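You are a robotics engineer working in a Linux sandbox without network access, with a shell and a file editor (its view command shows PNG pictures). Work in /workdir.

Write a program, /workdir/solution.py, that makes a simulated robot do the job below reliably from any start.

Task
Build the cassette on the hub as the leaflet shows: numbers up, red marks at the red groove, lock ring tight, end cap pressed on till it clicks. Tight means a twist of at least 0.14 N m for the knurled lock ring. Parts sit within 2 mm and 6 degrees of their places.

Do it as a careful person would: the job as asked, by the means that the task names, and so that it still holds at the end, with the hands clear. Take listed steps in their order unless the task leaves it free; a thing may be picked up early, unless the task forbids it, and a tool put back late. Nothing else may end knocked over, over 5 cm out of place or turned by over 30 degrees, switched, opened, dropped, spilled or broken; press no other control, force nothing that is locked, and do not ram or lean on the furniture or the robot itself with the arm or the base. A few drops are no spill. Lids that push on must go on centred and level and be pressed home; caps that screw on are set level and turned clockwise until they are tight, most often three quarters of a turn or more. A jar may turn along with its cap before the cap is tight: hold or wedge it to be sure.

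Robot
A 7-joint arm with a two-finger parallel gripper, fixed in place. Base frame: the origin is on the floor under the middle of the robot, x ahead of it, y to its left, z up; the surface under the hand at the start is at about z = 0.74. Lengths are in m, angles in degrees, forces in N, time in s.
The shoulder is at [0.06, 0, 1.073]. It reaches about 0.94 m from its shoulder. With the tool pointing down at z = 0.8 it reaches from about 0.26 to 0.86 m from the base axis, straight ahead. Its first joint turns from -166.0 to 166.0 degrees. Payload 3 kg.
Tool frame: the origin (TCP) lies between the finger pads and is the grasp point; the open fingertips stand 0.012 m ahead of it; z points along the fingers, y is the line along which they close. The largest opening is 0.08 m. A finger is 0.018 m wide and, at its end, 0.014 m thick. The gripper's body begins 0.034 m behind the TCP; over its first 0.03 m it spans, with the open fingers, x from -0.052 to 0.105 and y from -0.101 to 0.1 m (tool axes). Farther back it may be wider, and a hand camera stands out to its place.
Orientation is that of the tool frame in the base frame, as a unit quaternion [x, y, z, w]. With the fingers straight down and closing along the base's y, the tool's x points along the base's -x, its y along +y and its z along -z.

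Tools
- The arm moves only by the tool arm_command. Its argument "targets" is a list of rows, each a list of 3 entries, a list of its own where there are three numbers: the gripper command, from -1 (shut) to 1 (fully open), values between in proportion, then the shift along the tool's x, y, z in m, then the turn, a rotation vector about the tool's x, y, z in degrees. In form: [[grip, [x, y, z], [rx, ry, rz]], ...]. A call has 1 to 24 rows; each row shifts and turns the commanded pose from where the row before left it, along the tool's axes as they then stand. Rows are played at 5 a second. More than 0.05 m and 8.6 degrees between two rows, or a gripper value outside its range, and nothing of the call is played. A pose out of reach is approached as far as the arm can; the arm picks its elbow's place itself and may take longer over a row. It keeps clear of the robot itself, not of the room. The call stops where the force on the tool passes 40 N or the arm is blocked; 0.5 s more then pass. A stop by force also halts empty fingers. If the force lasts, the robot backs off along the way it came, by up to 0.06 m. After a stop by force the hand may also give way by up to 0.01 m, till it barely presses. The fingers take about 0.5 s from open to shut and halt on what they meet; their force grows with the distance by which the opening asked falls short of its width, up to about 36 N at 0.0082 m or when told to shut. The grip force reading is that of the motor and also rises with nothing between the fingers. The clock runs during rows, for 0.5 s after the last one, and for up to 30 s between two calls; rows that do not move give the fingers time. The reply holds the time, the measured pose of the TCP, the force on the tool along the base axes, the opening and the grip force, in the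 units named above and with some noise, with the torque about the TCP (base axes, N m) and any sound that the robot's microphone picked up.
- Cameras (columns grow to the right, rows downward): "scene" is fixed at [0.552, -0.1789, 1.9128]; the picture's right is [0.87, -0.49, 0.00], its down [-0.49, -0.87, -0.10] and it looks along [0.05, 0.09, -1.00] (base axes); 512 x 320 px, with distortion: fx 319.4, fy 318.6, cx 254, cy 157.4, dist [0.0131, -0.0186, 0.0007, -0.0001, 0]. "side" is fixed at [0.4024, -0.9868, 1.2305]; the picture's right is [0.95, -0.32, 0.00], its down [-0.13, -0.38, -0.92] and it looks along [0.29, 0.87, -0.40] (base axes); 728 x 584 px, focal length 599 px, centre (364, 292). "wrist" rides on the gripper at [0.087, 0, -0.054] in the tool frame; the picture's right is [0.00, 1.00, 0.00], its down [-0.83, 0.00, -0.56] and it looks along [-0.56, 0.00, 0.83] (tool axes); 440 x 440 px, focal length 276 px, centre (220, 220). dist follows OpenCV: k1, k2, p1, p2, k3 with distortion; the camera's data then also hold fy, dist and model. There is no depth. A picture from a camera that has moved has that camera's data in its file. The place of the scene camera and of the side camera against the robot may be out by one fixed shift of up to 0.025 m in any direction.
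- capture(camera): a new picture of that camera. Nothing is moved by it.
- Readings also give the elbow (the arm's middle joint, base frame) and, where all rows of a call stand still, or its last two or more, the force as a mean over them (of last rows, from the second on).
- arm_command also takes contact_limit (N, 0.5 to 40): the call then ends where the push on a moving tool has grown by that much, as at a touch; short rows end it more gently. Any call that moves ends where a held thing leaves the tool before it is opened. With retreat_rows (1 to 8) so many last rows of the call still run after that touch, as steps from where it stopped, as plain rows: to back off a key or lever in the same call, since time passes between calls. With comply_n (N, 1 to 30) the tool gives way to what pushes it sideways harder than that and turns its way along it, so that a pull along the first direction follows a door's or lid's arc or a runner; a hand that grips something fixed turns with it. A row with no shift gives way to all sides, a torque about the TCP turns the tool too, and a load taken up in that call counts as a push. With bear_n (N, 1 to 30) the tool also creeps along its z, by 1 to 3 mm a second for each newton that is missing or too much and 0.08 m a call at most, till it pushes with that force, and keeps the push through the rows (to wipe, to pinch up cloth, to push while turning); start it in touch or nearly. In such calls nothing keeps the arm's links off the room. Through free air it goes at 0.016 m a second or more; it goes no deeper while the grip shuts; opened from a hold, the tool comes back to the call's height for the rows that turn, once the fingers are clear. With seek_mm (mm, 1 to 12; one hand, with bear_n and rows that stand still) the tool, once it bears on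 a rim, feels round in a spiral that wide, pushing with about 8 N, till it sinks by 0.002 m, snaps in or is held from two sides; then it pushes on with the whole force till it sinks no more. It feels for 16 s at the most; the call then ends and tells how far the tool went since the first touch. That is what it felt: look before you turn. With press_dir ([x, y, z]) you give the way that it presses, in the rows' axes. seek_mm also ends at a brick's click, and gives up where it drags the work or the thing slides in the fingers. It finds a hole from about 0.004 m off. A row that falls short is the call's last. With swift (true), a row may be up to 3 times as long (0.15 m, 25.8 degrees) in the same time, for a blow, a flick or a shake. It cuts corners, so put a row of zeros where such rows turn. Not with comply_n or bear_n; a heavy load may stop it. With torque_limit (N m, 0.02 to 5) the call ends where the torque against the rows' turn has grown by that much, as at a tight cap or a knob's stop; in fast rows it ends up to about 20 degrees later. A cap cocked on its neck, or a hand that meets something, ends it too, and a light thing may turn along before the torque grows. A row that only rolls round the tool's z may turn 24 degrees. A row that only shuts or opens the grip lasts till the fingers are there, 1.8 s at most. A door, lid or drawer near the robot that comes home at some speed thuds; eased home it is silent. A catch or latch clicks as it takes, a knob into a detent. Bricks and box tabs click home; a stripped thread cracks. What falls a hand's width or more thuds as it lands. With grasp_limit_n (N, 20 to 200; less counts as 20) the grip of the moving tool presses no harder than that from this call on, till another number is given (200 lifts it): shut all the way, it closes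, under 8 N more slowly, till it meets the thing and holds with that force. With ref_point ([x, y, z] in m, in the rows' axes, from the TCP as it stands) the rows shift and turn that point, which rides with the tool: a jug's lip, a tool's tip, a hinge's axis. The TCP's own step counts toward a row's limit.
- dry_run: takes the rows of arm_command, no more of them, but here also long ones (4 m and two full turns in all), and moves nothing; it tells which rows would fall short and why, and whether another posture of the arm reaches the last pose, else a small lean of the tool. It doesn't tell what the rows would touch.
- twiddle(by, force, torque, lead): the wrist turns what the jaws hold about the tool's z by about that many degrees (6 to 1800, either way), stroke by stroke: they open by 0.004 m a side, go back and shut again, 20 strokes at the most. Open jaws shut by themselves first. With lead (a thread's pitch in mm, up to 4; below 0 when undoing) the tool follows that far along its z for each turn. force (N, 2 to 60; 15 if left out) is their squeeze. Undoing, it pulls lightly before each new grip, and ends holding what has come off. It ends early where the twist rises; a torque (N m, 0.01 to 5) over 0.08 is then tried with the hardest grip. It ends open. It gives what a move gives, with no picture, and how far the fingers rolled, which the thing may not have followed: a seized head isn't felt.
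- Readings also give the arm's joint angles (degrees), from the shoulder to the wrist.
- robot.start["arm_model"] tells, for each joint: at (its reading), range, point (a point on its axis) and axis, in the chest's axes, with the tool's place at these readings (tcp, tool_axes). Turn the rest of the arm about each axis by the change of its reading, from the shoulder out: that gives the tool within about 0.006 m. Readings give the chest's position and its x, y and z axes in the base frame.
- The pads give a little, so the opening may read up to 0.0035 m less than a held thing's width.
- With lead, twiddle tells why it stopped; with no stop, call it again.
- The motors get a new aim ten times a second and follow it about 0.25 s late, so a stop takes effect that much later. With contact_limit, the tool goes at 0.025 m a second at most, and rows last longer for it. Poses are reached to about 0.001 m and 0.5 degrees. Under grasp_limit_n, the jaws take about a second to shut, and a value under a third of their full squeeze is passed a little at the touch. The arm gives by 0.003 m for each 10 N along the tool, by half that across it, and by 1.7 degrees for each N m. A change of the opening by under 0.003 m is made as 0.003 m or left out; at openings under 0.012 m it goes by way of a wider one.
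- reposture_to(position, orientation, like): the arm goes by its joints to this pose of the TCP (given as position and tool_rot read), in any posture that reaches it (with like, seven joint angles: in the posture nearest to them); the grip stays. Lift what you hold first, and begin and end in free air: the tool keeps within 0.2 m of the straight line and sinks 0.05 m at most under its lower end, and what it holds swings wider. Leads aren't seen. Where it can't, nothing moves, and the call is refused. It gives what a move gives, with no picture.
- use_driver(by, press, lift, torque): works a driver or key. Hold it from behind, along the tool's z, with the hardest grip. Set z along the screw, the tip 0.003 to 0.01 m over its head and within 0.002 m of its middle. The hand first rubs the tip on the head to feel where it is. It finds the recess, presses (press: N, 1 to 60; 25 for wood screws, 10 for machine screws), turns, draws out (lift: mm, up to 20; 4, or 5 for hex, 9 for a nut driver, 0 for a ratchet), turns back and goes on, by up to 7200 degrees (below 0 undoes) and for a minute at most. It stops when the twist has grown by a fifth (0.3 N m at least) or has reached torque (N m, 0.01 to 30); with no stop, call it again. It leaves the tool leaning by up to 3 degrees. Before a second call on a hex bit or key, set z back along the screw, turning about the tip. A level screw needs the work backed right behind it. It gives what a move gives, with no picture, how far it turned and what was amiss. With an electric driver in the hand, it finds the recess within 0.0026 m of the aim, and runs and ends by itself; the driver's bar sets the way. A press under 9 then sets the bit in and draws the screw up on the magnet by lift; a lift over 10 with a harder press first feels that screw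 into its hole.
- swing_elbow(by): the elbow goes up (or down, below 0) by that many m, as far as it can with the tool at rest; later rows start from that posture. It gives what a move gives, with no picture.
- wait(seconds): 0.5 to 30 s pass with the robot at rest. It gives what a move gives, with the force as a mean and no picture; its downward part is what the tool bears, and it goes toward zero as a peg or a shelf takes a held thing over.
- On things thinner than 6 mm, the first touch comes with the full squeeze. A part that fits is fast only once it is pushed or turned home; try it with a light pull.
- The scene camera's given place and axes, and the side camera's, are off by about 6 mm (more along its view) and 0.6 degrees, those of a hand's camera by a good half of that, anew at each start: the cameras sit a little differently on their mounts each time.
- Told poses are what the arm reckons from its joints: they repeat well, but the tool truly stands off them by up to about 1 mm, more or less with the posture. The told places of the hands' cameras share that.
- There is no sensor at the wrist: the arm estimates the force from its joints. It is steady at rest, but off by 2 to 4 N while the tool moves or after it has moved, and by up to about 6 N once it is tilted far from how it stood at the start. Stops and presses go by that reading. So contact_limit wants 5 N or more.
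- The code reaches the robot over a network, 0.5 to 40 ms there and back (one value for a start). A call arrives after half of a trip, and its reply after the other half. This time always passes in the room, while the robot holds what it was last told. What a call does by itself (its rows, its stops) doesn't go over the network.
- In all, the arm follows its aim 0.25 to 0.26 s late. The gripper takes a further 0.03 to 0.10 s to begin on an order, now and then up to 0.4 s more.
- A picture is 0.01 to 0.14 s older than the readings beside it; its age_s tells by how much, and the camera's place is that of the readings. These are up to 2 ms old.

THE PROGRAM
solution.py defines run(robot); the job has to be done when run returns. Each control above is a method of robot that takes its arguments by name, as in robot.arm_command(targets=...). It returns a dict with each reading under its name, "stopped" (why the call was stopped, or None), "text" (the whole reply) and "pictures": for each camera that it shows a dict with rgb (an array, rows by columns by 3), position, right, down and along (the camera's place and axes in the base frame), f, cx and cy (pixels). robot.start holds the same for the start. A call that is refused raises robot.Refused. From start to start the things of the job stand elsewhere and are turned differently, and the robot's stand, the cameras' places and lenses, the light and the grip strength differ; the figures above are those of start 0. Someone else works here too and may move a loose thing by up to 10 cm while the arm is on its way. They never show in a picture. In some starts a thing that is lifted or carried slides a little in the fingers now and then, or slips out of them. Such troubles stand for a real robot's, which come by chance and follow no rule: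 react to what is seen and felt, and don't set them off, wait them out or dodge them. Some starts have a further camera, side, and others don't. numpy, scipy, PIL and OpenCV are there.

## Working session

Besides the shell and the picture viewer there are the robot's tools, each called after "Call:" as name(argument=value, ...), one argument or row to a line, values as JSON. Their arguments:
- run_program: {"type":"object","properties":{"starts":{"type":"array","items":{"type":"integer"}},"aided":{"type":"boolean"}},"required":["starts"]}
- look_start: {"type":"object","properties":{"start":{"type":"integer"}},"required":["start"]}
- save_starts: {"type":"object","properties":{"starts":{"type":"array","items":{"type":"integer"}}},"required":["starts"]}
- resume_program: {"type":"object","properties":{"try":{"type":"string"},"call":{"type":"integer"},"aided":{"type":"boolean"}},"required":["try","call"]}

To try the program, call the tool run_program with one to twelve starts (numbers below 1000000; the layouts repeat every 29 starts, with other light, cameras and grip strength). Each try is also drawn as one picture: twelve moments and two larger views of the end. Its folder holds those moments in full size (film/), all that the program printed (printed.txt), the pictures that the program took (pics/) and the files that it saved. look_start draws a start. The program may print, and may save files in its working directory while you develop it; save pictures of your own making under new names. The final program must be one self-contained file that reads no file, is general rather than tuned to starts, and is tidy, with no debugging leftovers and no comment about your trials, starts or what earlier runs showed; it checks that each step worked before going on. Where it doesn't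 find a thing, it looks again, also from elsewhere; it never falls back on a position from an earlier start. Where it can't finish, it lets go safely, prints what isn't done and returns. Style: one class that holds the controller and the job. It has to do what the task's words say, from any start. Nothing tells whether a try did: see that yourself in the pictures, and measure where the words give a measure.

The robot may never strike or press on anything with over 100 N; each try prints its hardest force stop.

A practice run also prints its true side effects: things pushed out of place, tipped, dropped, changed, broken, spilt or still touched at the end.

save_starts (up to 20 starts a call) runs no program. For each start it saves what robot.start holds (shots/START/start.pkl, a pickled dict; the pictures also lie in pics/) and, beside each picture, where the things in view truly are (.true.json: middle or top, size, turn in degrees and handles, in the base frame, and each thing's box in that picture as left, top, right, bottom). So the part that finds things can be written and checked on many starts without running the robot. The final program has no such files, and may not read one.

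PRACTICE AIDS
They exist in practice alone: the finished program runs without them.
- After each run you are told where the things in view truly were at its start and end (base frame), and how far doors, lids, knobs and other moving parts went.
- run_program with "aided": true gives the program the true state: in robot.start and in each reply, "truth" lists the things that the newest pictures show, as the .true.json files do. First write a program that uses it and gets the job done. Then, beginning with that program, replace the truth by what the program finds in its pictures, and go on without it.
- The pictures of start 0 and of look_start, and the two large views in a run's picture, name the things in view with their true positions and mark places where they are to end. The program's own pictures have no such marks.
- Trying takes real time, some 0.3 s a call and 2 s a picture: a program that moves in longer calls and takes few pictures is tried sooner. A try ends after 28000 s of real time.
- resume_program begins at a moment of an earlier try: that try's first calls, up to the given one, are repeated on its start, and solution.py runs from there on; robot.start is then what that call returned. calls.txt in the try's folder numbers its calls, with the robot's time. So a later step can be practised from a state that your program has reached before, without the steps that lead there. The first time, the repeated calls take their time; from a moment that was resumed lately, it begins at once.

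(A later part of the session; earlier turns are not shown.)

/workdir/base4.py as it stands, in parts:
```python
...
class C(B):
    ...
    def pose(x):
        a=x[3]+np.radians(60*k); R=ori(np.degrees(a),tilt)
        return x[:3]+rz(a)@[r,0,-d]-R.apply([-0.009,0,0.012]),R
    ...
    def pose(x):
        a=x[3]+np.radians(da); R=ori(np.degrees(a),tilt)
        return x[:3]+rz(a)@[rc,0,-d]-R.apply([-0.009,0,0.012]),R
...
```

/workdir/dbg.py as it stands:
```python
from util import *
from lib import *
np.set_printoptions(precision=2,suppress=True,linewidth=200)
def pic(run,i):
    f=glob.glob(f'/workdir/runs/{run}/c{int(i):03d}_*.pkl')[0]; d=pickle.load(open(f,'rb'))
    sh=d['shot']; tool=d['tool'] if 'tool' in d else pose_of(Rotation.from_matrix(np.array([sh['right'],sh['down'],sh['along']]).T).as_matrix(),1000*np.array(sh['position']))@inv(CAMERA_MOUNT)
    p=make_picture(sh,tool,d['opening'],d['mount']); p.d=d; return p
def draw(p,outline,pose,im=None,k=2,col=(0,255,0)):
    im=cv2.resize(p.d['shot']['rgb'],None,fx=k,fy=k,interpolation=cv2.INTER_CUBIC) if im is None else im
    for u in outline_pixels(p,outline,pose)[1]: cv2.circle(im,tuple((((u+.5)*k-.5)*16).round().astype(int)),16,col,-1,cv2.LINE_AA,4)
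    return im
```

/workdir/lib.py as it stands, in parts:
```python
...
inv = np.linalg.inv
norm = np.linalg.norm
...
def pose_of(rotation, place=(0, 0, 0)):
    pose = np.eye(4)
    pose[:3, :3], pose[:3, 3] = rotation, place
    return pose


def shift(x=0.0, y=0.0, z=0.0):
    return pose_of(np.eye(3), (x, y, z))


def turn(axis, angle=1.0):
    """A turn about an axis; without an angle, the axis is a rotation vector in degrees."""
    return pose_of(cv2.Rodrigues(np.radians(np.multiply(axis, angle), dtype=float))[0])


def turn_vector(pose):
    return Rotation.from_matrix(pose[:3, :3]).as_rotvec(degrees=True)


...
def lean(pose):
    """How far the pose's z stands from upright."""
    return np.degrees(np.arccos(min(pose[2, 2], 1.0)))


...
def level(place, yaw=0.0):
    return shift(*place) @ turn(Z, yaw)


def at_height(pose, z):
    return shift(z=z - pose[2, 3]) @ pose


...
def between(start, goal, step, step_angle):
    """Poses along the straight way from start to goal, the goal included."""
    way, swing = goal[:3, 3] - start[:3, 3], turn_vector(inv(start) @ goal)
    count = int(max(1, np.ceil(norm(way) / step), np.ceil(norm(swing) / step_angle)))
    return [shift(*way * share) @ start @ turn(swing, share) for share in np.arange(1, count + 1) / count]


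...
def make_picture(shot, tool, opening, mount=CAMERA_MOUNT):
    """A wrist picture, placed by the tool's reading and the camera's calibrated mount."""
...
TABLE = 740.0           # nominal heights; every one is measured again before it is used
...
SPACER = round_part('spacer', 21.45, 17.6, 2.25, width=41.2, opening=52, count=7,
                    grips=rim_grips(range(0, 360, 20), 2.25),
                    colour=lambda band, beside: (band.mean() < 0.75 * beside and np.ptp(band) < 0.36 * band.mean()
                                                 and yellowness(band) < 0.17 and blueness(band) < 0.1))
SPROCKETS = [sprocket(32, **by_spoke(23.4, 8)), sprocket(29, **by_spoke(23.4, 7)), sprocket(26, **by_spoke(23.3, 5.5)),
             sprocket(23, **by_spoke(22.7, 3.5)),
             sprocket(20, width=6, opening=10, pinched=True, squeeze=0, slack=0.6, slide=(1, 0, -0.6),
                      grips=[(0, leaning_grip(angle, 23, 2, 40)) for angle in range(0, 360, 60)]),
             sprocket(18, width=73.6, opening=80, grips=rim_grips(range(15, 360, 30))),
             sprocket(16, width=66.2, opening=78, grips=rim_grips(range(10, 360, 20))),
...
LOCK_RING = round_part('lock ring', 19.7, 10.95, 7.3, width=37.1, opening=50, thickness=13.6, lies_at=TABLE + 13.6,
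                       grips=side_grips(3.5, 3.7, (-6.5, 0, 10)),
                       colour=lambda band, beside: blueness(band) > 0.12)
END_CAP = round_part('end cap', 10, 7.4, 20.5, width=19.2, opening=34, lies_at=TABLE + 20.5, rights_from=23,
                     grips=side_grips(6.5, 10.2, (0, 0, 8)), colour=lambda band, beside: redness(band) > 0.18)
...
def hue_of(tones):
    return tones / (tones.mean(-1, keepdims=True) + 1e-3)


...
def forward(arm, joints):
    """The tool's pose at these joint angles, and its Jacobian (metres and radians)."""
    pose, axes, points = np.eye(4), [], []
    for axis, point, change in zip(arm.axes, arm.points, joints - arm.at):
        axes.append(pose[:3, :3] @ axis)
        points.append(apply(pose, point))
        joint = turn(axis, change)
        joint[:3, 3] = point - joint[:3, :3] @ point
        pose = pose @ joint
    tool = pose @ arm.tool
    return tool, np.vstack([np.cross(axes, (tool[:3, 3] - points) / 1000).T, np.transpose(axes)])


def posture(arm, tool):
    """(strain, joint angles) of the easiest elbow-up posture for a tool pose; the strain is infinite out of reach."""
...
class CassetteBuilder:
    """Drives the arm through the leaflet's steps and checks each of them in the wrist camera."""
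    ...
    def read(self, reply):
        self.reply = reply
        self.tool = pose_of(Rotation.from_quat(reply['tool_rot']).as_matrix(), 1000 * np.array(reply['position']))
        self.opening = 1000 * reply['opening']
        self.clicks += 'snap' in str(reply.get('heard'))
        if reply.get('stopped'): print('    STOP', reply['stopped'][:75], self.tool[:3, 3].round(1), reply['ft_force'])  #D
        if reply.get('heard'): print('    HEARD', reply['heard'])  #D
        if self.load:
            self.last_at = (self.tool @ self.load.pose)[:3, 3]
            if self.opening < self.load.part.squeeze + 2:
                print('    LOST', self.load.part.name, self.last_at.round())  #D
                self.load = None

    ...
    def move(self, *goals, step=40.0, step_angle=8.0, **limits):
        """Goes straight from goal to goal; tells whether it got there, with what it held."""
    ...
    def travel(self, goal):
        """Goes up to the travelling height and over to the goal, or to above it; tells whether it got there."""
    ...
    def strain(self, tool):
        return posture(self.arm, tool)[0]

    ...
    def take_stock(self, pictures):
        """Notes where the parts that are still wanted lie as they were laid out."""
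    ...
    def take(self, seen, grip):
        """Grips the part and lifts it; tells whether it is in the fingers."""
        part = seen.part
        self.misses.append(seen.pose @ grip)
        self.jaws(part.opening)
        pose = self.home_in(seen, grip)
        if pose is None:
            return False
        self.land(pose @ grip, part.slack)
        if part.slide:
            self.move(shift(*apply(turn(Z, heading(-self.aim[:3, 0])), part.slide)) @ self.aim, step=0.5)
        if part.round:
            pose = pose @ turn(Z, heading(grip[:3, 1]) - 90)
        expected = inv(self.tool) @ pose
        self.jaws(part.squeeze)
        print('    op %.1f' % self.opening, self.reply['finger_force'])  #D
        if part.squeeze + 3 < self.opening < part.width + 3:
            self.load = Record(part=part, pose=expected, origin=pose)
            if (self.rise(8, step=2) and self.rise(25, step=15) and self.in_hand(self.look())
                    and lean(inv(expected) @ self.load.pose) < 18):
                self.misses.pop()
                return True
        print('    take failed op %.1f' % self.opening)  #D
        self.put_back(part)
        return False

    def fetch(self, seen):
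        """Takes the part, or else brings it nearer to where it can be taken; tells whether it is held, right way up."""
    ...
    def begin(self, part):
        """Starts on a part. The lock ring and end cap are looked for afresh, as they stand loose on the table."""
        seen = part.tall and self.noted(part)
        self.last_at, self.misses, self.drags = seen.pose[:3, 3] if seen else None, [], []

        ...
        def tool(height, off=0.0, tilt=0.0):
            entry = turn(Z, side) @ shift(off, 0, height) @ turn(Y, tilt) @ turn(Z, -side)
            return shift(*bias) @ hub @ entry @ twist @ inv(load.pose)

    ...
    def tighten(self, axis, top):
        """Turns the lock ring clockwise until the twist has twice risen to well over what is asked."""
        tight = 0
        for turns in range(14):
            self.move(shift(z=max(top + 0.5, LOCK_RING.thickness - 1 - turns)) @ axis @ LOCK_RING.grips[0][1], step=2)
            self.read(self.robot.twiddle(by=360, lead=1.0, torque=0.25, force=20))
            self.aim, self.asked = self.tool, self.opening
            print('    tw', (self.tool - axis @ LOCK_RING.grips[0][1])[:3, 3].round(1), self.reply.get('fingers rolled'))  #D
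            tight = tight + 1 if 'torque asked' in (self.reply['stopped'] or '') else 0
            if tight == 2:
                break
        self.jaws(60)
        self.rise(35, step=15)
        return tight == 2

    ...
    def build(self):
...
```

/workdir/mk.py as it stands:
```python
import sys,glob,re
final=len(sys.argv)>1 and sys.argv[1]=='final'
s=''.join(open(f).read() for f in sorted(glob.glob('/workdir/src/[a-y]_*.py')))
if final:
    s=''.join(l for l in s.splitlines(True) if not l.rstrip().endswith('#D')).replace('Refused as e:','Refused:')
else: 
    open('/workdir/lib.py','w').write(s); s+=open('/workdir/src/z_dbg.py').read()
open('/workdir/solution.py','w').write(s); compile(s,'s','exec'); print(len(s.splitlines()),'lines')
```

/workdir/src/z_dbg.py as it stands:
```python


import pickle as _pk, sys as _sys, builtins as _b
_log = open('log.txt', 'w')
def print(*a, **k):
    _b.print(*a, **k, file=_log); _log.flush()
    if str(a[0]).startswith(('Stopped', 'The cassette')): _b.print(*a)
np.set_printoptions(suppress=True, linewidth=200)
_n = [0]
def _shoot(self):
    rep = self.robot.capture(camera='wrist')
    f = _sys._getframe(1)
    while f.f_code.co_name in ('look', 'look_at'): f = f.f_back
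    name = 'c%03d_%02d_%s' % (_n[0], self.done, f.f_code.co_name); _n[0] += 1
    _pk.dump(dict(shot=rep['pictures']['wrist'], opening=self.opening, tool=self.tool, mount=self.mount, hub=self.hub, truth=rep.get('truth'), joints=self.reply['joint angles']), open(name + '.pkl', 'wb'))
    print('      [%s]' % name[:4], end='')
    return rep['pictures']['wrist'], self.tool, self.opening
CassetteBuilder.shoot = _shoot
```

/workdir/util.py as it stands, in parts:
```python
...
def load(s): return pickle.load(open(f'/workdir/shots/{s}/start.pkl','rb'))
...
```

```bash
cd /workdir && sed -n 498,548p src/g_job.py; cat util.py; ls runs | tail -30; ls runs/036_start104 | head -20; head -40 runs/036_start104/calls.txt | cut -c1-200
```

```text
        return shift(z=-min(gaps)) @ tool

    def awkwardness(self, *tools):
        rooms = [clearance(apply(tool, HAND_BODY), self.obstacles(self.pegs)) for tool in tools]
        return sum(self.strain(tool) + max(0, 20 - room) / 5 for tool, room in zip(tools, rooms))

    def set_aside(self, spot):
        """Stands what is held level on a spot of the table, turned as suits the hand and the arm."""
        goals = [self.lowest(level(spot, yaw) @ inv(self.load.pose)) for yaw in range(0, 360, 20)]
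        self.set_down(min(goals, key=lambda goal: self.awkwardness(goal, at_height(goal, TRAVEL))))

    def turn_over(self, spot, upright):
        """Swings the held part towards the pitch that rights it, and lets it go low over the spot."""
        part, first = self.load.part, pitch_for(self.tool[2, :3])
        last = upright + np.clip(np.clip(upright, -20, 48) - upright, -part.rights_from, part.rights_from)
        ways = []
        for yaw in range(0, 360, 15):
            start, middle, end = (shift(*spot) @ hand(yaw, pitch) for pitch in (first, (first + last) / 2, last))
            away = self.lowest(end) @ shift(z=-25 - part.radius)
            ways.append([self.clear_over(start), self.clear_over(middle), self.lowest(end), away,
                         at_height(away @ turn(Y, max(0, -last)), TRAVEL)])
        start, _, end, away, above = min(ways, key=lambda way: self.awkwardness(*way))
        print('    FLIP', end[:3, 3].round(), 'yaw %.0f pitch %.0f %.0f %.0f cost %.1f' % (heading(end[:3, 1]) - 90, first, last, upright, self.awkwardness(start, end, away, above)))  #D
        if self.carry(start) and self.carry(shift(z=10) @ end):
            self.move(end, step=2, contact_limit=7)
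            self.look()  #D
            self.jaws(min(part.opening + 6, 80))
            self.look()  #D
            self.move(away, shift(z=50) @ away, above, step=20)
        elif self.load:
            self.set_down(self.lowest(self.aim))

    def way_out(self, seen, failed):
        """A short level shift that takes a part away from the hub and past other things, into the open."""
        middle, disc = seen.pose[:3, 3], circle(seen.part.radius + 4, 0, 24)[:, :3]
        obstacles = self.obstacles(self.pegs)
        obstacles = obstacles[(obstacles[:, 3] > middle[2] - 8) & (obstacles[:, 3] < HUB_RIM - 60)]

        def crowding(way):
            points = np.vstack([middle + way * share + disc for share in (0.3, 0.6, 1)])
            hits = (norm(points[:, None, :2] - obstacles[:, :2], axis=2) < obstacles[:, 2]).any(1)
            steps = ~bare(seen.picture, points * [1, 1, 0] + Z * TABLE, self.table_hue)
            reach = norm((middle + way - self.arm.points[0])[:2])
            return (3 * hits.mean() + steps.mean() * (1.5 if middle[2] < BOARD + 4 else 0.2)
                    - min(self.from_hub(middle + way), 170) / 70 + max(0, abs(reach - 530) - 170) / 100
                    + sum(0.5 * (norm(way - drag.way) < 30) for drag in failed))

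        return min((apply(turn(Z, angle), (45, 0, 0)) for angle in range(0, 360, 10)), key=crowding)

    def choose_hold(self, seen, way, failed):
        """(opening, tool pose, push) with a fingertip over the part's bore, or else on its rim; None if there is none."""
import pickle, json, numpy as np, cv2
def load(s): return pickle.load(open(f'/workdir/shots/{s}/start.pkl','rb'))
def save(name,rgb,scale=1,interp=cv2.INTER_CUBIC):
    if scale!=1: rgb=cv2.resize(rgb,None,fx=scale,fy=scale,interpolation=interp)
    cv2.imwrite(f'/workdir/tmp/{name}.png',rgb[...,::-1] if rgb.ndim==3 else rgb)
np.set_printoptions(precision=4,suppress=True,linewidth=200)
def ray(c,uv):
    uv=np.atleast_2d(np.array(uv,float))
    K=np.array([[c['f'],0,c['cx']],[0,c.get('fy',c['f']),c['cy']],[0,0,1]])
    n=cv2.undistortPoints(uv[:,None],K,np.array(c.get('dist',np.zeros(5)),float))[:,0]
    d=n[:,:1]*c['right']+n[:,1:]*c['down']+c['along']
    return d/np.linalg.norm(d,axis=1,keepdims=True)
def tri(obs):
    A=np.zeros((3,3));b=np.zeros(3)
    for c,uv in obs:
        d=ray(c,uv)[0];M=np.eye(3)-np.outer(d,d);A+=M;b+=M@c['position']
    return np.linalg.solve(A,b)
def onz(c,uv,z):
    d=ray(c,uv); return c['position']+d*((z-c['position'][2])/d[:,2])[:,None]
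def proj(c,P):
    P=np.asarray(P,float)-c['position']
    x=P@c['right'];y=P@c['down'];z=P@c['along']
    x=x/z;y=y/z
    if 'dist' in c:
        k1,k2,p1,p2,k3=c['dist'];r=x*x+y*y;q=1+k1*r+k2*r*r+k3*r**3
        x,y=x*q+2*p1*x*y+p2*(r+2*x*x),y*q+p1*(r+2*y*y)+2*p2*x*y
    return np.stack([c['f']*x+c['cx'],c.get('fy',c['f'])*y+c['cy']],-1)
def ortho(c,xy,z,half,res):
    n=int(round(2*half/res)); g=(np.arange(n)-(n-1)/2)*res
    X,Y=np.meshgrid(g,-g)
    uv=proj(c,np.stack([X+xy[0],Y+xy[1],np.full_like(X,z)],-1)).astype(np.float32)
    return cv2.remap(c['rgb'],uv[...,0],uv[...,1],cv2.INTER_CUBIC)
import glob
def caps(run):
    out={}
    for f in sorted(glob.glob(f'/workdir/runs/{run}/c[0-9]*.pkl')):
        d=pickle.load(open(f,'rb')); out[f.split('/')[-1][1:-4]]=list(d['pictures'].values())[0]
    return out
def sheet(name,ims,cols,scale=1,labels=None):
    ims=[cv2.resize(i,None,fx=scale,fy=scale,interpolation=cv2.INTER_CUBIC) if scale!=1 else i.copy() for i in ims]
    if labels:
        for i,l in zip(ims,labels): cv2.putText(i,str(l),(4,16),0,0.55,(255,255,0),1,cv2.LINE_AA)
    while len(ims)%cols: ims.append(np.zeros_like(ims[0]))
    save(name,np.vstack([np.hstack(ims[r:r+cols]) for r in range(0,len(ims),cols)]))
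035_start25
035_start26
035_start27
035_start28
036_start100
036_start101
036_start102
036_start103
036_start104
036_start105
036_start106
036_start107
036_start108
036_start109
036_start110
036_start111
037_start100
037_start104
037_start107
037_start108
037_start111
038_start102
038_start104
039_start0
040_start104
041_start102
042_start107
043_start101
043_start103
043_start105
c000_00_tour.pkl
c001_00_tour.pkl
c002_00_tour.pkl
c003_00_get_bearings.pkl
c004_00_get_bearings.pkl
c005_00_view.pkl
c006_00_view.pkl
c007_00_view.pkl
c008_00_view.pkl
c009_00_search.pkl
c010_00_inspect.pkl
c011_00_inspect.pkl
c012_00_home_in.pkl
c013_00_home_in.pkl
c014_00_take.pkl
c015_00_search.pkl
c016_00_inspect.pkl
c017_00_inspect.pkl
c018_00_search.pkl
c019_00_inspect.pkl
1 2.0 s reposture_to
2 2.0 s capture
3 3.8 s reposture_to
4 3.8 s capture
5 6.2 s reposture_to
6 6.2 s capture
7 8.2 s arm_command
8 8.2 s capture
9 9.5 s arm_command
10 9.6 s capture
11 13.6 s arm_command
12 15.6 s reposture_to
13 16.5 s arm_command
14 16.5 s capture
15 17.6 s arm_command
16 18.7 s reposture_to
17 19.6 s arm_command
18 19.6 s capture
19 20.7 s arm_command
20 21.9 s reposture_to
21 22.8 s arm_command
22 22.8 s capture
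23 23.8 s arm_command
24 25.0 s reposture_to
25 25.9 s arm_command
26 25.9 s capture
27 46.1 s arm_command
28 47.0 s reposture_to
29 47.8 s arm_command
30 47.8 s capture
31 51.4 s reposture_to
32 53.4 s reposture_to
33 55.3 s reposture_to
34 58.6 s arm_command
35 58.6 s capture
36 60.5 s arm_command
37 62.2 s reposture_to
38 63.9 s reposture_to
39 65.6 s reposture_to
40 66.9 s arm_command
```

```bash
cd /workdir && cat > smoke.py <<'EOF'
import sys,time,traceback
from dbg import *
import lib
run=sys.argv[1]; start=int(run.split('start')[1])
class Refused(Exception): pass
class Fake:
    Refused=Refused
    def __init__(s):
        s.start=load(start%29); s.tool=pose_of(Rotation.from_quat(s.start['tool_rot']).as_matrix(),1000*np.array(s.start['position'])); s.op=80; s.width=0; s.calls=0; s.rows=0; s.maxz=0; s.j=s.start['joint angles']
    def rep(s,stopped=None):
        return {'position':(s.tool[:3,3]/1000).tolist(),'tool_rot':Rotation.from_matrix(s.tool[:3,:3]).as_quat().tolist(),'opening':s.op/1000,'stopped':stopped,'ft_force':[0,0,0],'finger_force':0,'joint angles':s.j,'clock':s.rows*0.2}
    def arm_command(s,targets,**k):
        assert 1<=len(targets)<=24; s.calls+=1
        for g,w,r in targets:
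            assert norm(w)<=0.05 and norm(r)<=8.6,(w,r); s.rows+=1
            s.tool=s.tool@shift(*1000*np.array(w))@turn(r); a=(g+1)*40
            s.op=max(a,s.width)
        return s.rep()
    def reposture_to(s,position,orientation,like):
        s.tool=pose_of(Rotation.from_quat(orientation).as_matrix(),1000*np.array(position)); s.j=like; s.rows+=8; return s.rep()
    def capture(s,camera): return {'pictures':{'wrist':P0.d['shot']}}
    def twiddle(s,**k): s.op=50; return s.rep('torque asked')
P0=pic(run,1)
R=Fake(); b=CassetteBuilder(R); d=pic(run,12).d; b.hub=d['hub']; b.mount=d['mount']
ps=[pic(run,k) for k in range(3)]; ps=[make_picture(p.d['shot'],p.tool,p.opening,b.mount) for p in ps]
b.table_hue=np.median([hue_of(p.tones[:300]) for p in ps],(0,1,2)); b.take_stock(ps)
def home_in(seen,grip):
    b.travel(seen.pose@grip); b.move(shift(z=15)@seen.pose@grip); R.width=seen.part.width; return seen.pose
b.home_in=home_in; b.in_hand=lambda p: bool(b.load); lib.hub_in=lambda p,h,*a,**k:h; b.is_seated=lambda *a,**k: True
b.search=lambda part,place: None
lib.best_pose=lambda p,o,poses: np.reshape(poses,(-1,4,4))[len(np.reshape(poses,(-1,4,4)))//2]; lib.fit=lambda v,pose,*a,**k:pose
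_c=b.carry
def carry(goal):
    t=time.time(); r0=R.rows; a=b.aim; r=_c(goal)
    way=between(a,goal,30,6); st=[b.strain(b_) for b_ in [at_height(w,max(w[2,3],900)) for w in way]]
    print('   carry rows',R.rows-r0,'turn %.0f'%norm(turn_vector(inv(a)@goal)),'dist %.0f'%norm((a-goal)[:3,3]),'t %.1f'%(time.time()-t),'max strain %.1f'%max(st), 'j7',[int(posture(b.arm,w)[1][6]) if posture(b.arm,w)[1] is not None else None for w in way[::3]]); return r
b.carry=carry
_ph=b.push_home
def ph(axis,top): _ph(axis,top); return True
b.push_home=ph
b.get_bearings=lambda: None
if len(sys.argv)<3:
    b.build(); print(R.calls,R.rows)
else:
    sl=list(b.sightings)
    def trial(part,pose,upturned=False,done=None):
        b.done=[p for p,_ in b.steps].index(part) if done is None else done
        want=[p for p,_ in b.steps[b.done+1:]]
        b.sightings=[s for s in sl if s.part in want and norm(s.pose[:2,3]-pose[:2,3])>40]
        b.load=None; R.width=0; b.begin(SPACER); t=time.time()
        print('==',part.name,pose[:3,3].round(),'lean',round(lean(pose)),upturned)
        seen=Record(part=part,pose=pose,score=1,picture=ps[1],upturned=upturned)
        try: print('   ->',b.fetch(seen),'%.1fs'%(time.time()-t))
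        except Exception: traceback.print_exc()
    h=b.hub[:3,3]*[1,1,0]
    for part in (LOCK_RING,END_CAP):
        for at in (np.array([400,0,0]),h+[-60,10,0],h+[10,70,0],h+[60,0,0]):
            base=TABLE if at[0]==400 else TABLE+8
            trial(part,level(at+Z*(base+part.thickness)))
            trial(part,level(at+Z*(base+part.radius),40)@turn(Y,90)@shift(z=part.thickness/2))
            if part is LOCK_RING: trial(part,level(at+Z*(base),40)@turn(Y,180)@turn(Z,0))
    for part in (SPACER,SPROCKETS[3],SPROCKETS[5],SPROCKETS[7],SPROCKETS[8]):
        for at in (np.array([400,0,0]),h+[-75,10,0],h+[75,0,0]):
            base=TABLE if at[0]==400 else TABLE+8
            trial(part,level(at+Z*(base+part.thickness),33))
            if part.teeth: trial(part,level(at+Z*(base+part.thickness),33),True)
EOF
python3 mk.py && time python3 smoke.py 036_start104 2>&1 | grep -v "down\|sight\|^    op" | cut -c1-200 | head -90
```

```text
1560 lines
  stock [('spo', 784, 308, 0.93), ('23T', 629, 144, 0.79), ('29T', 774, 142, 0.73), ('18T', 643, 354, 0.7), ('14T', 591, 254, 0.69), ('32T', 741, -265, 0.69), ('16T', 609, -212, 0.67), ('spa', 516, -2
  stock [('23T', 626, 141, 0.76), ('23T', 608, -200, 0.75), ('23T', 435, 447, 0.73), ('29T', 726, -281, 0.7), ('29T', 552, 530, 0.69), ('29T', 770, 140, 0.69), ('12T', 345, 506, 0.66), ('spa', 292, -4
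    spot [ 248. -247.  740.] room 60.0
  grip end cap cost 0.13 depth 10.0 room 27 20.6 yaw -45 pitch -0
   carry rows 24 turn 165 dist 376 t 0.4 max strain inf j7 [40, 18, -3, -26, -49, -73, -97, -122, -162, -172]
* spoke guard 20.200000000000003
  stock [('spa', 675, 411, 0.94), ('spa', 637, 480, 0.94), ('spa', 804, 100, 0.93), ('spa', 745, -310, 0.93), ('spa', 698, -373, 0.93), ('spa', 798, 23, 0.93), ('spa', 601, 548, 0.93), ('spa', 809, 17
    hunches [(513, -462, 785, 0.16), (519, -471, 789, 0.13), (560, -405, 762, 0.12), (415, -578, 752, 0.08)]
    hunches [(669, -300, 752, 0.1), (704, -154, 794, 0.09), (690, -152, 782, 0.09), (754, -318, 766, 0.06), (700, -77, 762, 0.05)]
    hunches [(672, 204, 781, 0.14), (643, 272, 752, 0.12), (689, 206, 787, 0.11), (818, 96, 766, 0.11)]
  stock [('23T', 455, 309, 0.66), ('12T', 71, 513, 0.66), ('23T', 181, 487, 0.65), ('spa', 407, 221, 0.95), ('spa', 469, -40, 0.95), ('spa', 358, -283, 0.95), ('spa', 70, -445, 0.95), ('spa', 135, -40
    hunches [(205, 504, 752, 0.16), (314, 401, 780, 0.08), (305, 397, 781, 0.08), (144, 439, 766, 0.07), (373, 353, 765, 0.04)]
    hunches [(529, 86, 758, 0.15), (496, 162, 781, 0.15), (510, 160, 784, 0.14), (397, 295, 766, 0.13), (487, 309, 742, 0.11)]
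    hunches [(511, -150, 780, 0.12), (481, -220, 762, 0.12), (518, -158, 795, 0.12), (505, 25, 766, 0.1), (588, -16, 742, 0.1)]
    hunches [(478, -324, 742, 0.13), (337, -398, 794, 0.11), (331, -378, 796, 0.1), (337, -389, 782, 0.09), (273, -426, 762, 0.09)]
  stock [('23T', 626, 141, 0.76), ('23T', 608, -200, 0.75), ('23T', 435, 447, 0.73), ('29T', 726, -281, 0.7), ('29T', 552, 530, 0.69), ('29T', 770, 140, 0.69), ('12T', 345, 506, 0.66), ('spa', 292, -4
    hunches [(586, 108, 766, 0.17), (524, 318, 780, 0.16), (563, 265, 764, 0.15), (565, 254, 762, 0.14), (533, 318, 792, 0.14)]
    hunches [(623, -81, 764, 0.1), (626, -17, 784, 0.09), (550, -221, 766, 0.07), (566, 143, 766, 0.07), (616, -92, 763, 0.05)]
    hunches [(342, -458, 766, 0.17), (517, -334, 790, 0.15), (512, -319, 787, 0.12), (473, -389, 756, 0.12), (565, -159, 752, 0.09)]
Stopped: the spoke guard was not found. Not done: spoke guard, gold shim, 32T sprocket, spacer, 29T sprocket, spacer, 26T sprocket, spacer, 23T sprocket, spacer, 20T sprocket, spacer, 18T sprocket, sp
13 202
real	1m49.514s
user	1m48.886s
sys	0m2.131s
```

```bash
cd /workdir && sed -i 's/^b.search=lambda part,place: None/b.search=lambda part,place: Record(part=part,pose=level(np.r_[place[:2],part.lies_at]),score=1,picture=ps[1],upturned=False)\nb.look_at=lambda *a: ps[1]/' smoke.py && time python3 smoke.py 036_start104 2>&1 | grep -v "down\|sight\|^    op" | cut -c1-200 | head -90
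```

```text
  stock [('spo', 784, 308, 0.93), ('23T', 629, 144, 0.79), ('29T', 774, 142, 0.73), ('18T', 643, 354, 0.7), ('14T', 591, 254, 0.69), ('32T', 741, -265, 0.69), ('16T', 609, -212, 0.67), ('spa', 516, -2
    spot [438. -67. 740.] room 102.0
  grip lock ring cost 2.89 depth 9.9 room 8 20.6 yaw -0 pitch -20
   carry rows 25 turn 160 dist 93 t 0.4 max strain 0.7 j7 [12, 62, -122, -130, -137, -145, -153, -161, -170]
    spot [458.  33. 740.] room 60.0
  grip end cap cost 0.13 depth 10.0 room 27 36.0 yaw -45 pitch -0
   carry rows 21 turn 135 dist 64 t 0.4 max strain inf j7 [53, 71, 89, 106, None, None, -199, -181]
* spoke guard 28.6
  grip spoke guard cost 0.36 depth 6.0 room 22 37.1 yaw 143 pitch 30
   carry rows 17 turn 23 dist 405 t 0.3 max strain 0.1 j7 [-81, -75, -71, -70, -71]
* gold shim 47.6
  grip gold shim cost 1.49 depth 13.0 room 21 12.7 yaw 60 pitch 30
   carry rows 14 turn 0 dist 321 t 0.2 max strain 0.0 j7 [-27, -30, -34, -39]
* 32T sprocket 63.2
  grip 32T sprocket cost 0.42 depth 8.0 room 25 62.9 yaw 81 pitch 30
   carry rows 14 turn 39 dist 291 t 0.2 max strain 0.1 j7 [-67, -67, -68, -72]
* spacer 78.80000000000001
  grip spacer cost 1.62 depth 13.0 room 21 9.2 yaw -160 pitch 30
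   carry rows 13 turn 40 dist 255 t 0.1 max strain 0.1 j7 [54, 60, 66]
* 29T sprocket 96.0
  grip 29T sprocket cost 0.35 depth 7.0 room 27 44.4 yaw 103 pitch 30
   carry rows 13 turn 43 dist 273 t 0.2 max strain 0.0 j7 [-59, -51, -45, -40]
* spacer 113.0
  grip spacer cost 1.70 depth 13.0 room 20 9.1 yaw -160 pitch 30
   carry rows 11 turn 40 dist 196 t 0.1 max strain 0.1 j7 [52, 63, 68]
* 26T sprocket 129.8
  grip 26T sprocket cost 0.35 depth 5.5 room 29 70.9 yaw 76 pitch 30
   carry rows 18 turn 16 dist 408 t 0.3 max strain 0.0 j7 [-76, -65, -57, -50, -43]
* spacer 147.8
  grip spacer cost 1.60 depth 13.0 room 20 9.1 yaw -160 pitch 30
   carry rows 14 turn 40 dist 321 t 0.2 max strain 0.1 j7 [57, 59, 63, 67]
* 23T sprocket 165.20000000000002
  grip 23T sprocket cost 0.33 depth 3.5 room 23 35.7 yaw 28 pitch 30
   carry rows 12 turn 32 dist 221 t 0.1 max strain 0.0 j7 [-12, -24, -36]
* spacer 180.4
  grip spacer cost 1.45 depth 13.0 room 26 26.5 yaw -120 pitch 30
   carry rows 16 turn 0 dist 390 t 0.2 max strain 0.1 j7 [45, 48, 52, 58, 65]
* 20T sprocket 196.60000000000002
  grip 20T sprocket cost 0.68 depth 2.0 room 17 31.1 yaw 56 pitch 40
   carry rows 16 turn 56 dist 385 t 0.2 max strain 0.0 j7 [-52, -41, -30, -17, -3]
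* spacer 214.60000000000002
  grip spacer cost 1.56 depth 13.0 room 20 10.2 yaw 120 pitch 30
   carry rows 13 turn 30 dist 275 t 0.2 max strain 0.1 j7 [-45, -49, -54, -58]
* 18T sprocket 230.20000000000002
  grip 18T sprocket cost 1.44 depth 13.0 room 29 26.4 yaw 68 pitch 30
   carry rows 17 turn 23 dist 423 t 0.2 max strain 0.0 j7 [-26, -26, -26, -28, -30]
* spacer 248.0
  grip spacer cost 1.75 depth 11.0 room 22 12.0 yaw 140 pitch 30
   carry rows 12 turn 20 dist 216 t 0.1 max strain 0.1 j7 [-48, -60, -72]
* 16T sprocket 264.8
  grip 16T sprocket cost 1.68 depth 11.0 room 20 29.1 yaw -49 pitch 30
   carry rows 12 turn 59 dist 202 t 0.1 max strain 0.0 j7 [14, 6, -1, -10]
* spacer 281.40000000000003
  grip spacer cost 2.07 depth 7.2 room 25 22.1 yaw 60 pitch 30
   carry rows 17 turn 0 dist 404 t 0.3 max strain 0.0 j7 [-17, -21, -26, -32, -39]
* 14T sprocket 297.6
  grip 14T sprocket cost 2.10 depth 7.2 room 22 9.9 yaw 58 pitch 30
   carry rows 16 turn 8 dist 326 t 0.2 max strain 0.0 j7 [-21, -24, -28, -33]
* 12T sprocket 313.40000000000003
  grip 12T sprocket cost 2.26 depth 6.2 room 26 32.3 yaw -54 pitch 30
   carry rows 15 turn 24 dist 301 t 0.2 max strain 0.0 j7 [15, 14, 15, 16]
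* lock ring 328.8
  grip lock ring cost 0.49 depth 7.0 room 27 48.8 yaw 30 pitch -0
   carry rows 10 turn 10 dist 219 t 0.1 max strain 0.1 j7 [-40, -42, -44]
    axis [0. 0.]
    ring at [-0.   0.  13.6] [0, 0, 0]
    STOP torque asked [600.3 -49.8 907.4] [0, 0, 0]
    tw [-0.   0.  12.6] None
    STOP torque asked [600.3 -49.8 906.4] [0, 0, 0]
    tw [-0.   0.  11.6] None
* end cap 344.20000000000005
  grip end cap cost 0.36 depth 10.0 room 30 34.0 yaw -60 pitch -0
   carry rows 17 turn 100 dist 221 t 0.3 max strain 0.1 j7 [58, 38, 18, 0, -19, -38]
    axis [0. 0.]
    cap [-0.  -0.  13.7] 13.7 [0, 0, 0] False
The cassette is built: lock ring tight, end cap clicked on.
284 1819
real	0m41.401s
user	0m41.124s
sys	0m0.695s
```

```bash
cd /workdir && time python3 smoke.py 036_start104 x 2>&1 | grep -v "down\|sight\|^    op" | cut -c1-170 | head -230
```

```text
  stock [('spo', 784, 308, 0.93), ('23T', 629, 144, 0.79), ('29T', 774, 142, 0.73), ('18T', 643, 354, 0.7), ('14T', 591, 254, 0.69), ('32T', 741, -265, 0.69), ('16T', 609
== lock ring [400.   0. 754.] lean 0 False
  grip lock ring cost 0.88 depth 7.0 room 25 72.7 yaw 150 pitch -0
   -> True 1.8s
== lock ring [405.   4. 760.] lean 90 False
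  grip lock ring cost 6.99 depth 6.7 room 19 57.7 yaw -145 pitch 70
    spot [428. -37. 740.] room 94.0
    FLIP [428. -37. 768.] yaw -240 pitch -20 48 70 cost 3.2
   carry rows 16 turn 101 dist 67 t 0.3 max strain 0.2 j7 [-168, -167, -164, -161, -157, -152]
   carry rows 11 turn 68 dist 65 t 0.2 max strain 0.6 j7 [-147, -116, -47, -20]
   -> False 3.9s
== lock ring [400.   0. 740.] lean 180 False
  grip lock ring cost 13.71 depth 13.2 room 10 43.9 yaw 55 pitch -135
    spot [428. -37. 740.] room 94.0
    FLIP [428. -37. 844.] yaw -60 pitch 45 -80 -135 cost 2.2
   carry rows 19 turn 115 dist 93 t 0.3 max strain 0.0 j7 [-12, -9, -5, 0, 5, 12, 18]
   carry rows 19 turn 125 dist 15 t 0.3 max strain inf j7 [22, 30, 48, 94, None, -204, -192]
   -> False 4.3s
== lock ring [540. -40. 762.] lean 0 False
  NOGRIP lock ring 0
    DRAG [540. -40. 762.] [-44.   8.   0.] 0 cost inf
   -> False 5.5s
== lock ring [546. -35. 768.] lean 90 False
  NOGRIP lock ring 0
    DRAG [546. -35. 768.] [-42.  15.   0.] 0 cost inf
   -> False 5.5s
== lock ring [540. -40. 748.] lean 180 False
  NOGRIP lock ring 0
    DRAG [540. -40. 748.] [-39.  22.   0.] 0 cost inf
   -> False 5.7s
== lock ring [610.  20. 762.] lean 0 False
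  NOGRIP lock ring 0
    DRAG [610.  20. 762.] [ 8. 44.  0.] 21 cost 1.9
      tool [648.  26. 780.] yaw 60 pitch 50 60 2.5
      dragged [ 7.8 44.3 -0. ] -14.5 [0, 0, 0]
   -> False 6.4s
== lock ring [616.  25. 768.] lean 90 False
  NOGRIP lock ring 0
    DRAG [616.  25. 768.] [15. 42.  0.] 30 cost 1.7
      tool [576.  61. 786.] yaw 60 pitch 43 60 2.5
      dragged [15.4 42.3 -0. ] -14.5 [0, 0, 0]
   -> False 6.9s
== lock ring [610.  20. 748.] lean 180 False
  NOGRIP lock ring 0
    DRAG [610.  20. 748.] [ 0. 45.  0.] 0 cost inf
   -> False 6.8s
== lock ring [660. -50. 762.] lean 0 False
  NOGRIP lock ring 0
    DRAG [660. -50. 762.] [45.  0.  0.] 0 cost inf
   -> False 6.5s
== lock ring [666. -45. 768.] lean 90 False
  NOGRIP lock ring 0
    DRAG [666. -45. 768.] [45.  0.  0.] 0 cost inf
   -> False 6.3s
== lock ring [660. -50. 748.] lean 180 False
  NOGRIP lock ring 0
    DRAG [660. -50. 748.] [45.  0.  0.] 0 cost inf
   -> False 5.8s
== end cap [400.   0. 760.] lean 0 False
  grip end cap cost 0.90 depth 10.0 room 25 97.1 yaw 150 pitch -0
   -> True 2.0s
== end cap [408.   7. 750.] lean 90 False
  grip end cap cost 9.22 depth 20.0 room 6 76.0 yaw 40 pitch -60
    spot [428. -37. 740.] room 94.0
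    FLIP [428. -37. 765.] yaw 45 pitch 30 -37 -60 cost 2.2
   carry rows 6 turn 5 dist 76 t 0.1 max strain 0.0 j7 [-16]
   carry rows 11 turn 67 dist 74 t 0.2 max strain 0.6 j7 [-24, -36, -95, -149]
   -> False 3.8s
== end cap [540. -40. 768.] lean 0 False
  NOGRIP end cap 0
    DRAG [540. -40. 768.] [-44.   8.   0.] 0 cost inf
   -> False 3.8s
== end cap [548. -33. 758.] lean 90 False
  NOGRIP end cap 0
    DRAG [548. -33. 758.] [-42.  15.   0.] 0 cost inf
   -> False 3.8s
== end cap [610.  20. 768.] lean 0 False
  NOGRIP end cap 0
    DRAG [610.  20. 768.] [ 8. 44.  0.] 0 cost inf
   -> False 3.9s
== end cap [618.  27. 758.] lean 90 False
  NOGRIP end cap 0
    DRAG [618.  27. 758.] [ 8. 44.  0.] 2 cost 2.1
      tool [648.  21. 776.] yaw 60 pitch 50 60 2.5
      dragged [ 7.8 44.3 -0. ] -14.5 [0, 0, 0]
   -> False 4.0s
== end cap [660. -50. 768.] lean 0 False
  NOGRIP end cap 0
    DRAG [660. -50. 768.] [45.  0.  0.] 0 cost inf
   -> False 3.9s
== end cap [668. -43. 758.] lean 90 False
  NOGRIP end cap 0
    DRAG [668. -43. 758.] [44.  8.  0.] 0 cost inf
   -> False 4.1s
== spacer [400.   0. 742.] lean 0 False
  grip spacer cost 3.77 depth 2.9 room 28 65.3 yaw 53 pitch 2
   -> True 1.6s
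== spacer [525. -40. 750.] lean 0 False
  NOGRIP spacer 0
    DRAG [525. -40. 750.] [-42.  15.   0.] 40 cost 1.8
      tool [530.  -4. 768.] yaw 150 pitch 50 60 -0.7
      dragged [-42.3  15.3   0.1] -11.3 [0, 0, 0]
   -> False 6.4s
== spacer [675. -50. 750.] lean 0 False
  NOGRIP spacer 0
    DRAG [675. -50. 750.] [45.  0.  0.] 40 cost 1.7
      tool [717. -79. 769.] yaw 30 pitch 43 60 2.5
      dragged [45.  0.  0.] -14.5 [0, 0, 0]
   -> False 8.5s
== 23T sprocket [400.   0. 742.] lean 0 False
  grip 23T sprocket cost 1.45 depth 2.5 room 23 48.1 yaw -27 pitch 18
   -> True 0.3s
== 23T sprocket [400.   0. 742.] lean 0 True
  grip 23T sprocket cost 12.87 depth 2.5 room 12 73.5 yaw 93 pitch 43
    spot [428. -37. 740.] room 94.0
    FLIP [428. -37. 847.] yaw 75 pitch 43 -82 -137 cost 1.9
   carry rows 6 turn 18 dist 108 t 0.1 max strain 0.2 j7 [-19, -28]
   carry rows 19 turn 125 dist 9 t 0.4 max strain 0.4 j7 [-31, -46, -77, -118, -142, -155, -163]
   -> False 2.9s
== 23T sprocket [525. -40. 750.] lean 0 False
  grip 23T sprocket cost 4.05 depth 2.5 room 5 7.9 yaw -147 pitch 43
   -> True 0.2s
== 23T sprocket [525. -40. 750.] lean 0 True
  grip 23T sprocket cost 13.76 depth 2.5 room 5 7.9 yaw -147 pitch 43
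    spot [438. -67. 740.] room 102.0
    FLIP [438. -67. 847.] yaw 75 pitch 43 -82 -137 cost 2.0
   carry rows 24 turn 138 dist 94 t 0.4 max strain inf j7 [19, 11, None, -14, -24, -29, -31, -30]
   carry rows 19 turn 125 dist 9 t 0.4 max strain 0.3 j7 [-33, -49, -81, -120, -142, -154, -162]
   -> False 3.3s
== 23T sprocket [675. -50. 750.] lean 0 False
  grip 23T sprocket cost 5.63 depth 2.5 room 5 10.5 yaw 33 pitch 43
   -> True 0.2s
== 23T sprocket [675. -50. 750.] lean 0 True
  grip 23T sprocket cost 13.42 depth 2.5 room 5 10.5 yaw 33 pitch 43
    spot [428. -37. 740.] room 94.0
    FLIP [428. -37. 847.] yaw 75 pitch 43 -82 -137 cost 1.9
   carry rows 15 turn 42 dist 282 t 0.2 max strain 0.1 j7 [-25, -26, -27, -28]
   carry rows 19 turn 125 dist 9 t 0.4 max strain 0.4 j7 [-31, -46, -77, -118, -142, -155, -163]
   -> False 3.0s
== 18T sprocket [400.   0. 742.] lean 0 False
  grip 18T sprocket cost 4.02 depth 2.5 room 35 54.7 yaw -42 pitch 2
   -> True 1.0s
== 18T sprocket [400.   0. 742.] lean 0 True
  grip 18T sprocket cost 15.43 depth 2.5 room 16 42.1 yaw -42 pitch 30
    spot [428. -37. 740.] room 94.0
    FLIP [428. -37. 864.] yaw 45 pitch 30 -95 -150 cost 2.1
   carry rows 14 turn 87 dist 78 t 0.2 max strain 0.0 j7 [12, 6, 0, -8, -16]
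   carry rows 19 turn 125 dist 24 t 0.4 max strain 0.7 j7 [-25, -40, -83, -130, -151, -164, -174]
   -> False 3.9s
== 18T sprocket [525. -40. 750.] lean 0 False
  NOGRIP 18T sprocket 0
    DRAG [525. -40. 750.] [-44.   8.   0.] 40 cost 2.1
      tool [530.  -4. 768.] yaw 150 pitch 50 60 -0.7
      dragged [-44.3   7.8   0.1] -11.3 [0, 0, 0]
   -> False 6.1s
== 18T sprocket [525. -40. 750.] lean 0 True
  NOGRIP 18T sprocket 0
    DRAG [525. -40. 750.] [-44.   8.   0.] 40 cost 2.1
      tool [530.  -4. 768.] yaw 150 pitch 50 60 -0.7
      dragged [-44.3   7.8   0.1] -11.3 [0, 0, 0]
   -> False 6.5s
== 18T sprocket [675. -50. 750.] lean 0 False
  NOGRIP 18T sprocket 0
    DRAG [675. -50. 750.] [44.  8.  0.] 40 cost 1.8
      tool [728. -80. 768.] yaw 30 pitch 43 60 2.5
      dragged [44.3  7.8  0. ] -14.5 [0, 0, 0]
   -> False 9.8s
== 18T sprocket [675. -50. 750.] lean 0 True
  NOGRIP 18T sprocket 0
    DRAG [675. -50. 750.] [44.  8.  0.] 40 cost 1.8
      tool [728. -80. 768.] yaw 30 pitch 43 60 2.5
      dragged [44.3  7.8  0. ] -14.5 [0, 0, 0]
   -> False 11.5s
== 14T sprocket [400.   0. 742.] lean 0 False
  grip 14T sprocket cost 4.02 depth 2.5 room 35 61.8 yaw -37 pitch 2
   -> True 1.6s
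== 14T sprocket [400.   0. 742.] lean 0 True
  grip 14T sprocket cost 15.49 depth 2.5 room 24 48.5 yaw -97 pitch 30
    spot [428. -37. 740.] room 94.0
    FLIP [428. -37. 864.] yaw 45 pitch 30 -95 -150 cost 2.1
   carry rows 21 turn 142 dist 78 t 0.4 max strain 0.4 j7 [23, 22, 19, 13, 7, 0, -8, -17]
   carry rows 19 turn 125 dist 24 t 0.4 max strain 0.7 j7 [-25, -40, -83, -130, -151, -164, -174]
   -> False 4.6s
== 14T sprocket [525. -40. 750.] lean 0 False
  NOGRIP 14T sprocket 0
    DRAG [525. -40. 750.] [-42.  15.   0.] 40 cost 2.1
      tool [530.  -4. 768.] yaw 150 pitch 50 60 -0.7
      dragged [-42.3  15.3   0.1] -11.3 [0, 0, 0]
   -> False 6.6s
== 14T sprocket [525. -40. 750.] lean 0 True
  NOGRIP 14T sprocket 0
    DRAG [525. -40. 750.] [-42.  15.   0.] 40 cost 2.1
      tool [530.  -4. 768.] yaw 150 pitch 50 60 -0.7
      dragged [-42.3  15.3   0.1] -11.3 [0, 0, 0]
   -> False 7.9s
== 14T sprocket [675. -50. 750.] lean 0 False
  NOGRIP 14T sprocket 0
    DRAG [675. -50. 750.] [44. -8.  0.] 40 cost 1.6
      tool [720. -80. 768.] yaw 30 pitch 43 60 2.5
      dragged [44.3 -7.9 -0. ] -14.5 [0, 0, 0]
   -> False 10.2s
== 14T sprocket [675. -50. 750.] lean 0 True
  NOGRIP 14T sprocket 0
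    DRAG [675. -50. 750.] [44. -8.  0.] 40 cost 1.6
      tool [720. -80. 768.] yaw 30 pitch 43 60 2.5
      dragged [44.3 -7.9 -0. ] -14.5 [0, 0, 0]
   -> False 8.6s
== 12T sprocket [400.   0. 744.] lean 0 False
  grip 12T sprocket cost 3.44 depth 3.7 room 25 45.4 yaw -57 pitch 2
   -> True 1.6s
== 12T sprocket [400.   0. 744.] lean 0 True
  grip 12T sprocket cost 14.70 depth 3.7 room 22 42.4 yaw 63 pitch 30
    spot [428. -37. 740.] room 94.0
    FLIP [428. -37. 864.] yaw 45 pitch 30 -95 -150 cost 2.1
   carry rows 6 turn 18 dist 77 t 0.1 max strain 0.1 j7 [-21]
   carry rows 19 turn 125 dist 24 t 0.5 max strain 0.7 j7 [-25, -40, -83, -130, -151, -164, -174]
   -> False 5.2s
== 12T sprocket [525. -40. 752.] lean 0 False
  NOGRIP 12T sprocket 0
    DRAG [525. -40. 752.] [-42.  15.   0.] 37 cost 1.9
      tool [530.  -4. 770.] yaw 150 pitch 50 60 -0.7
      dragged [-42.3  15.3   0.1] -11.4 [0, 0, 0]
   -> False 7.8s
== 12T sprocket [525. -40. 752.] lean 0 True
  NOGRIP 12T sprocket 0
    DRAG [525. -40. 752.] [-42.  15.   0.] 37 cost 1.9
      tool [530.  -4. 770.] yaw 150 pitch 50 60 -0.7
      dragged [-42.3  15.3   0.1] -11.4 [0, 0, 0]
   -> False 6.0s
== 12T sprocket [675. -50. 752.] lean 0 False
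real	4m10.539s
user	4m10.201s
sys	0m0.750s
```

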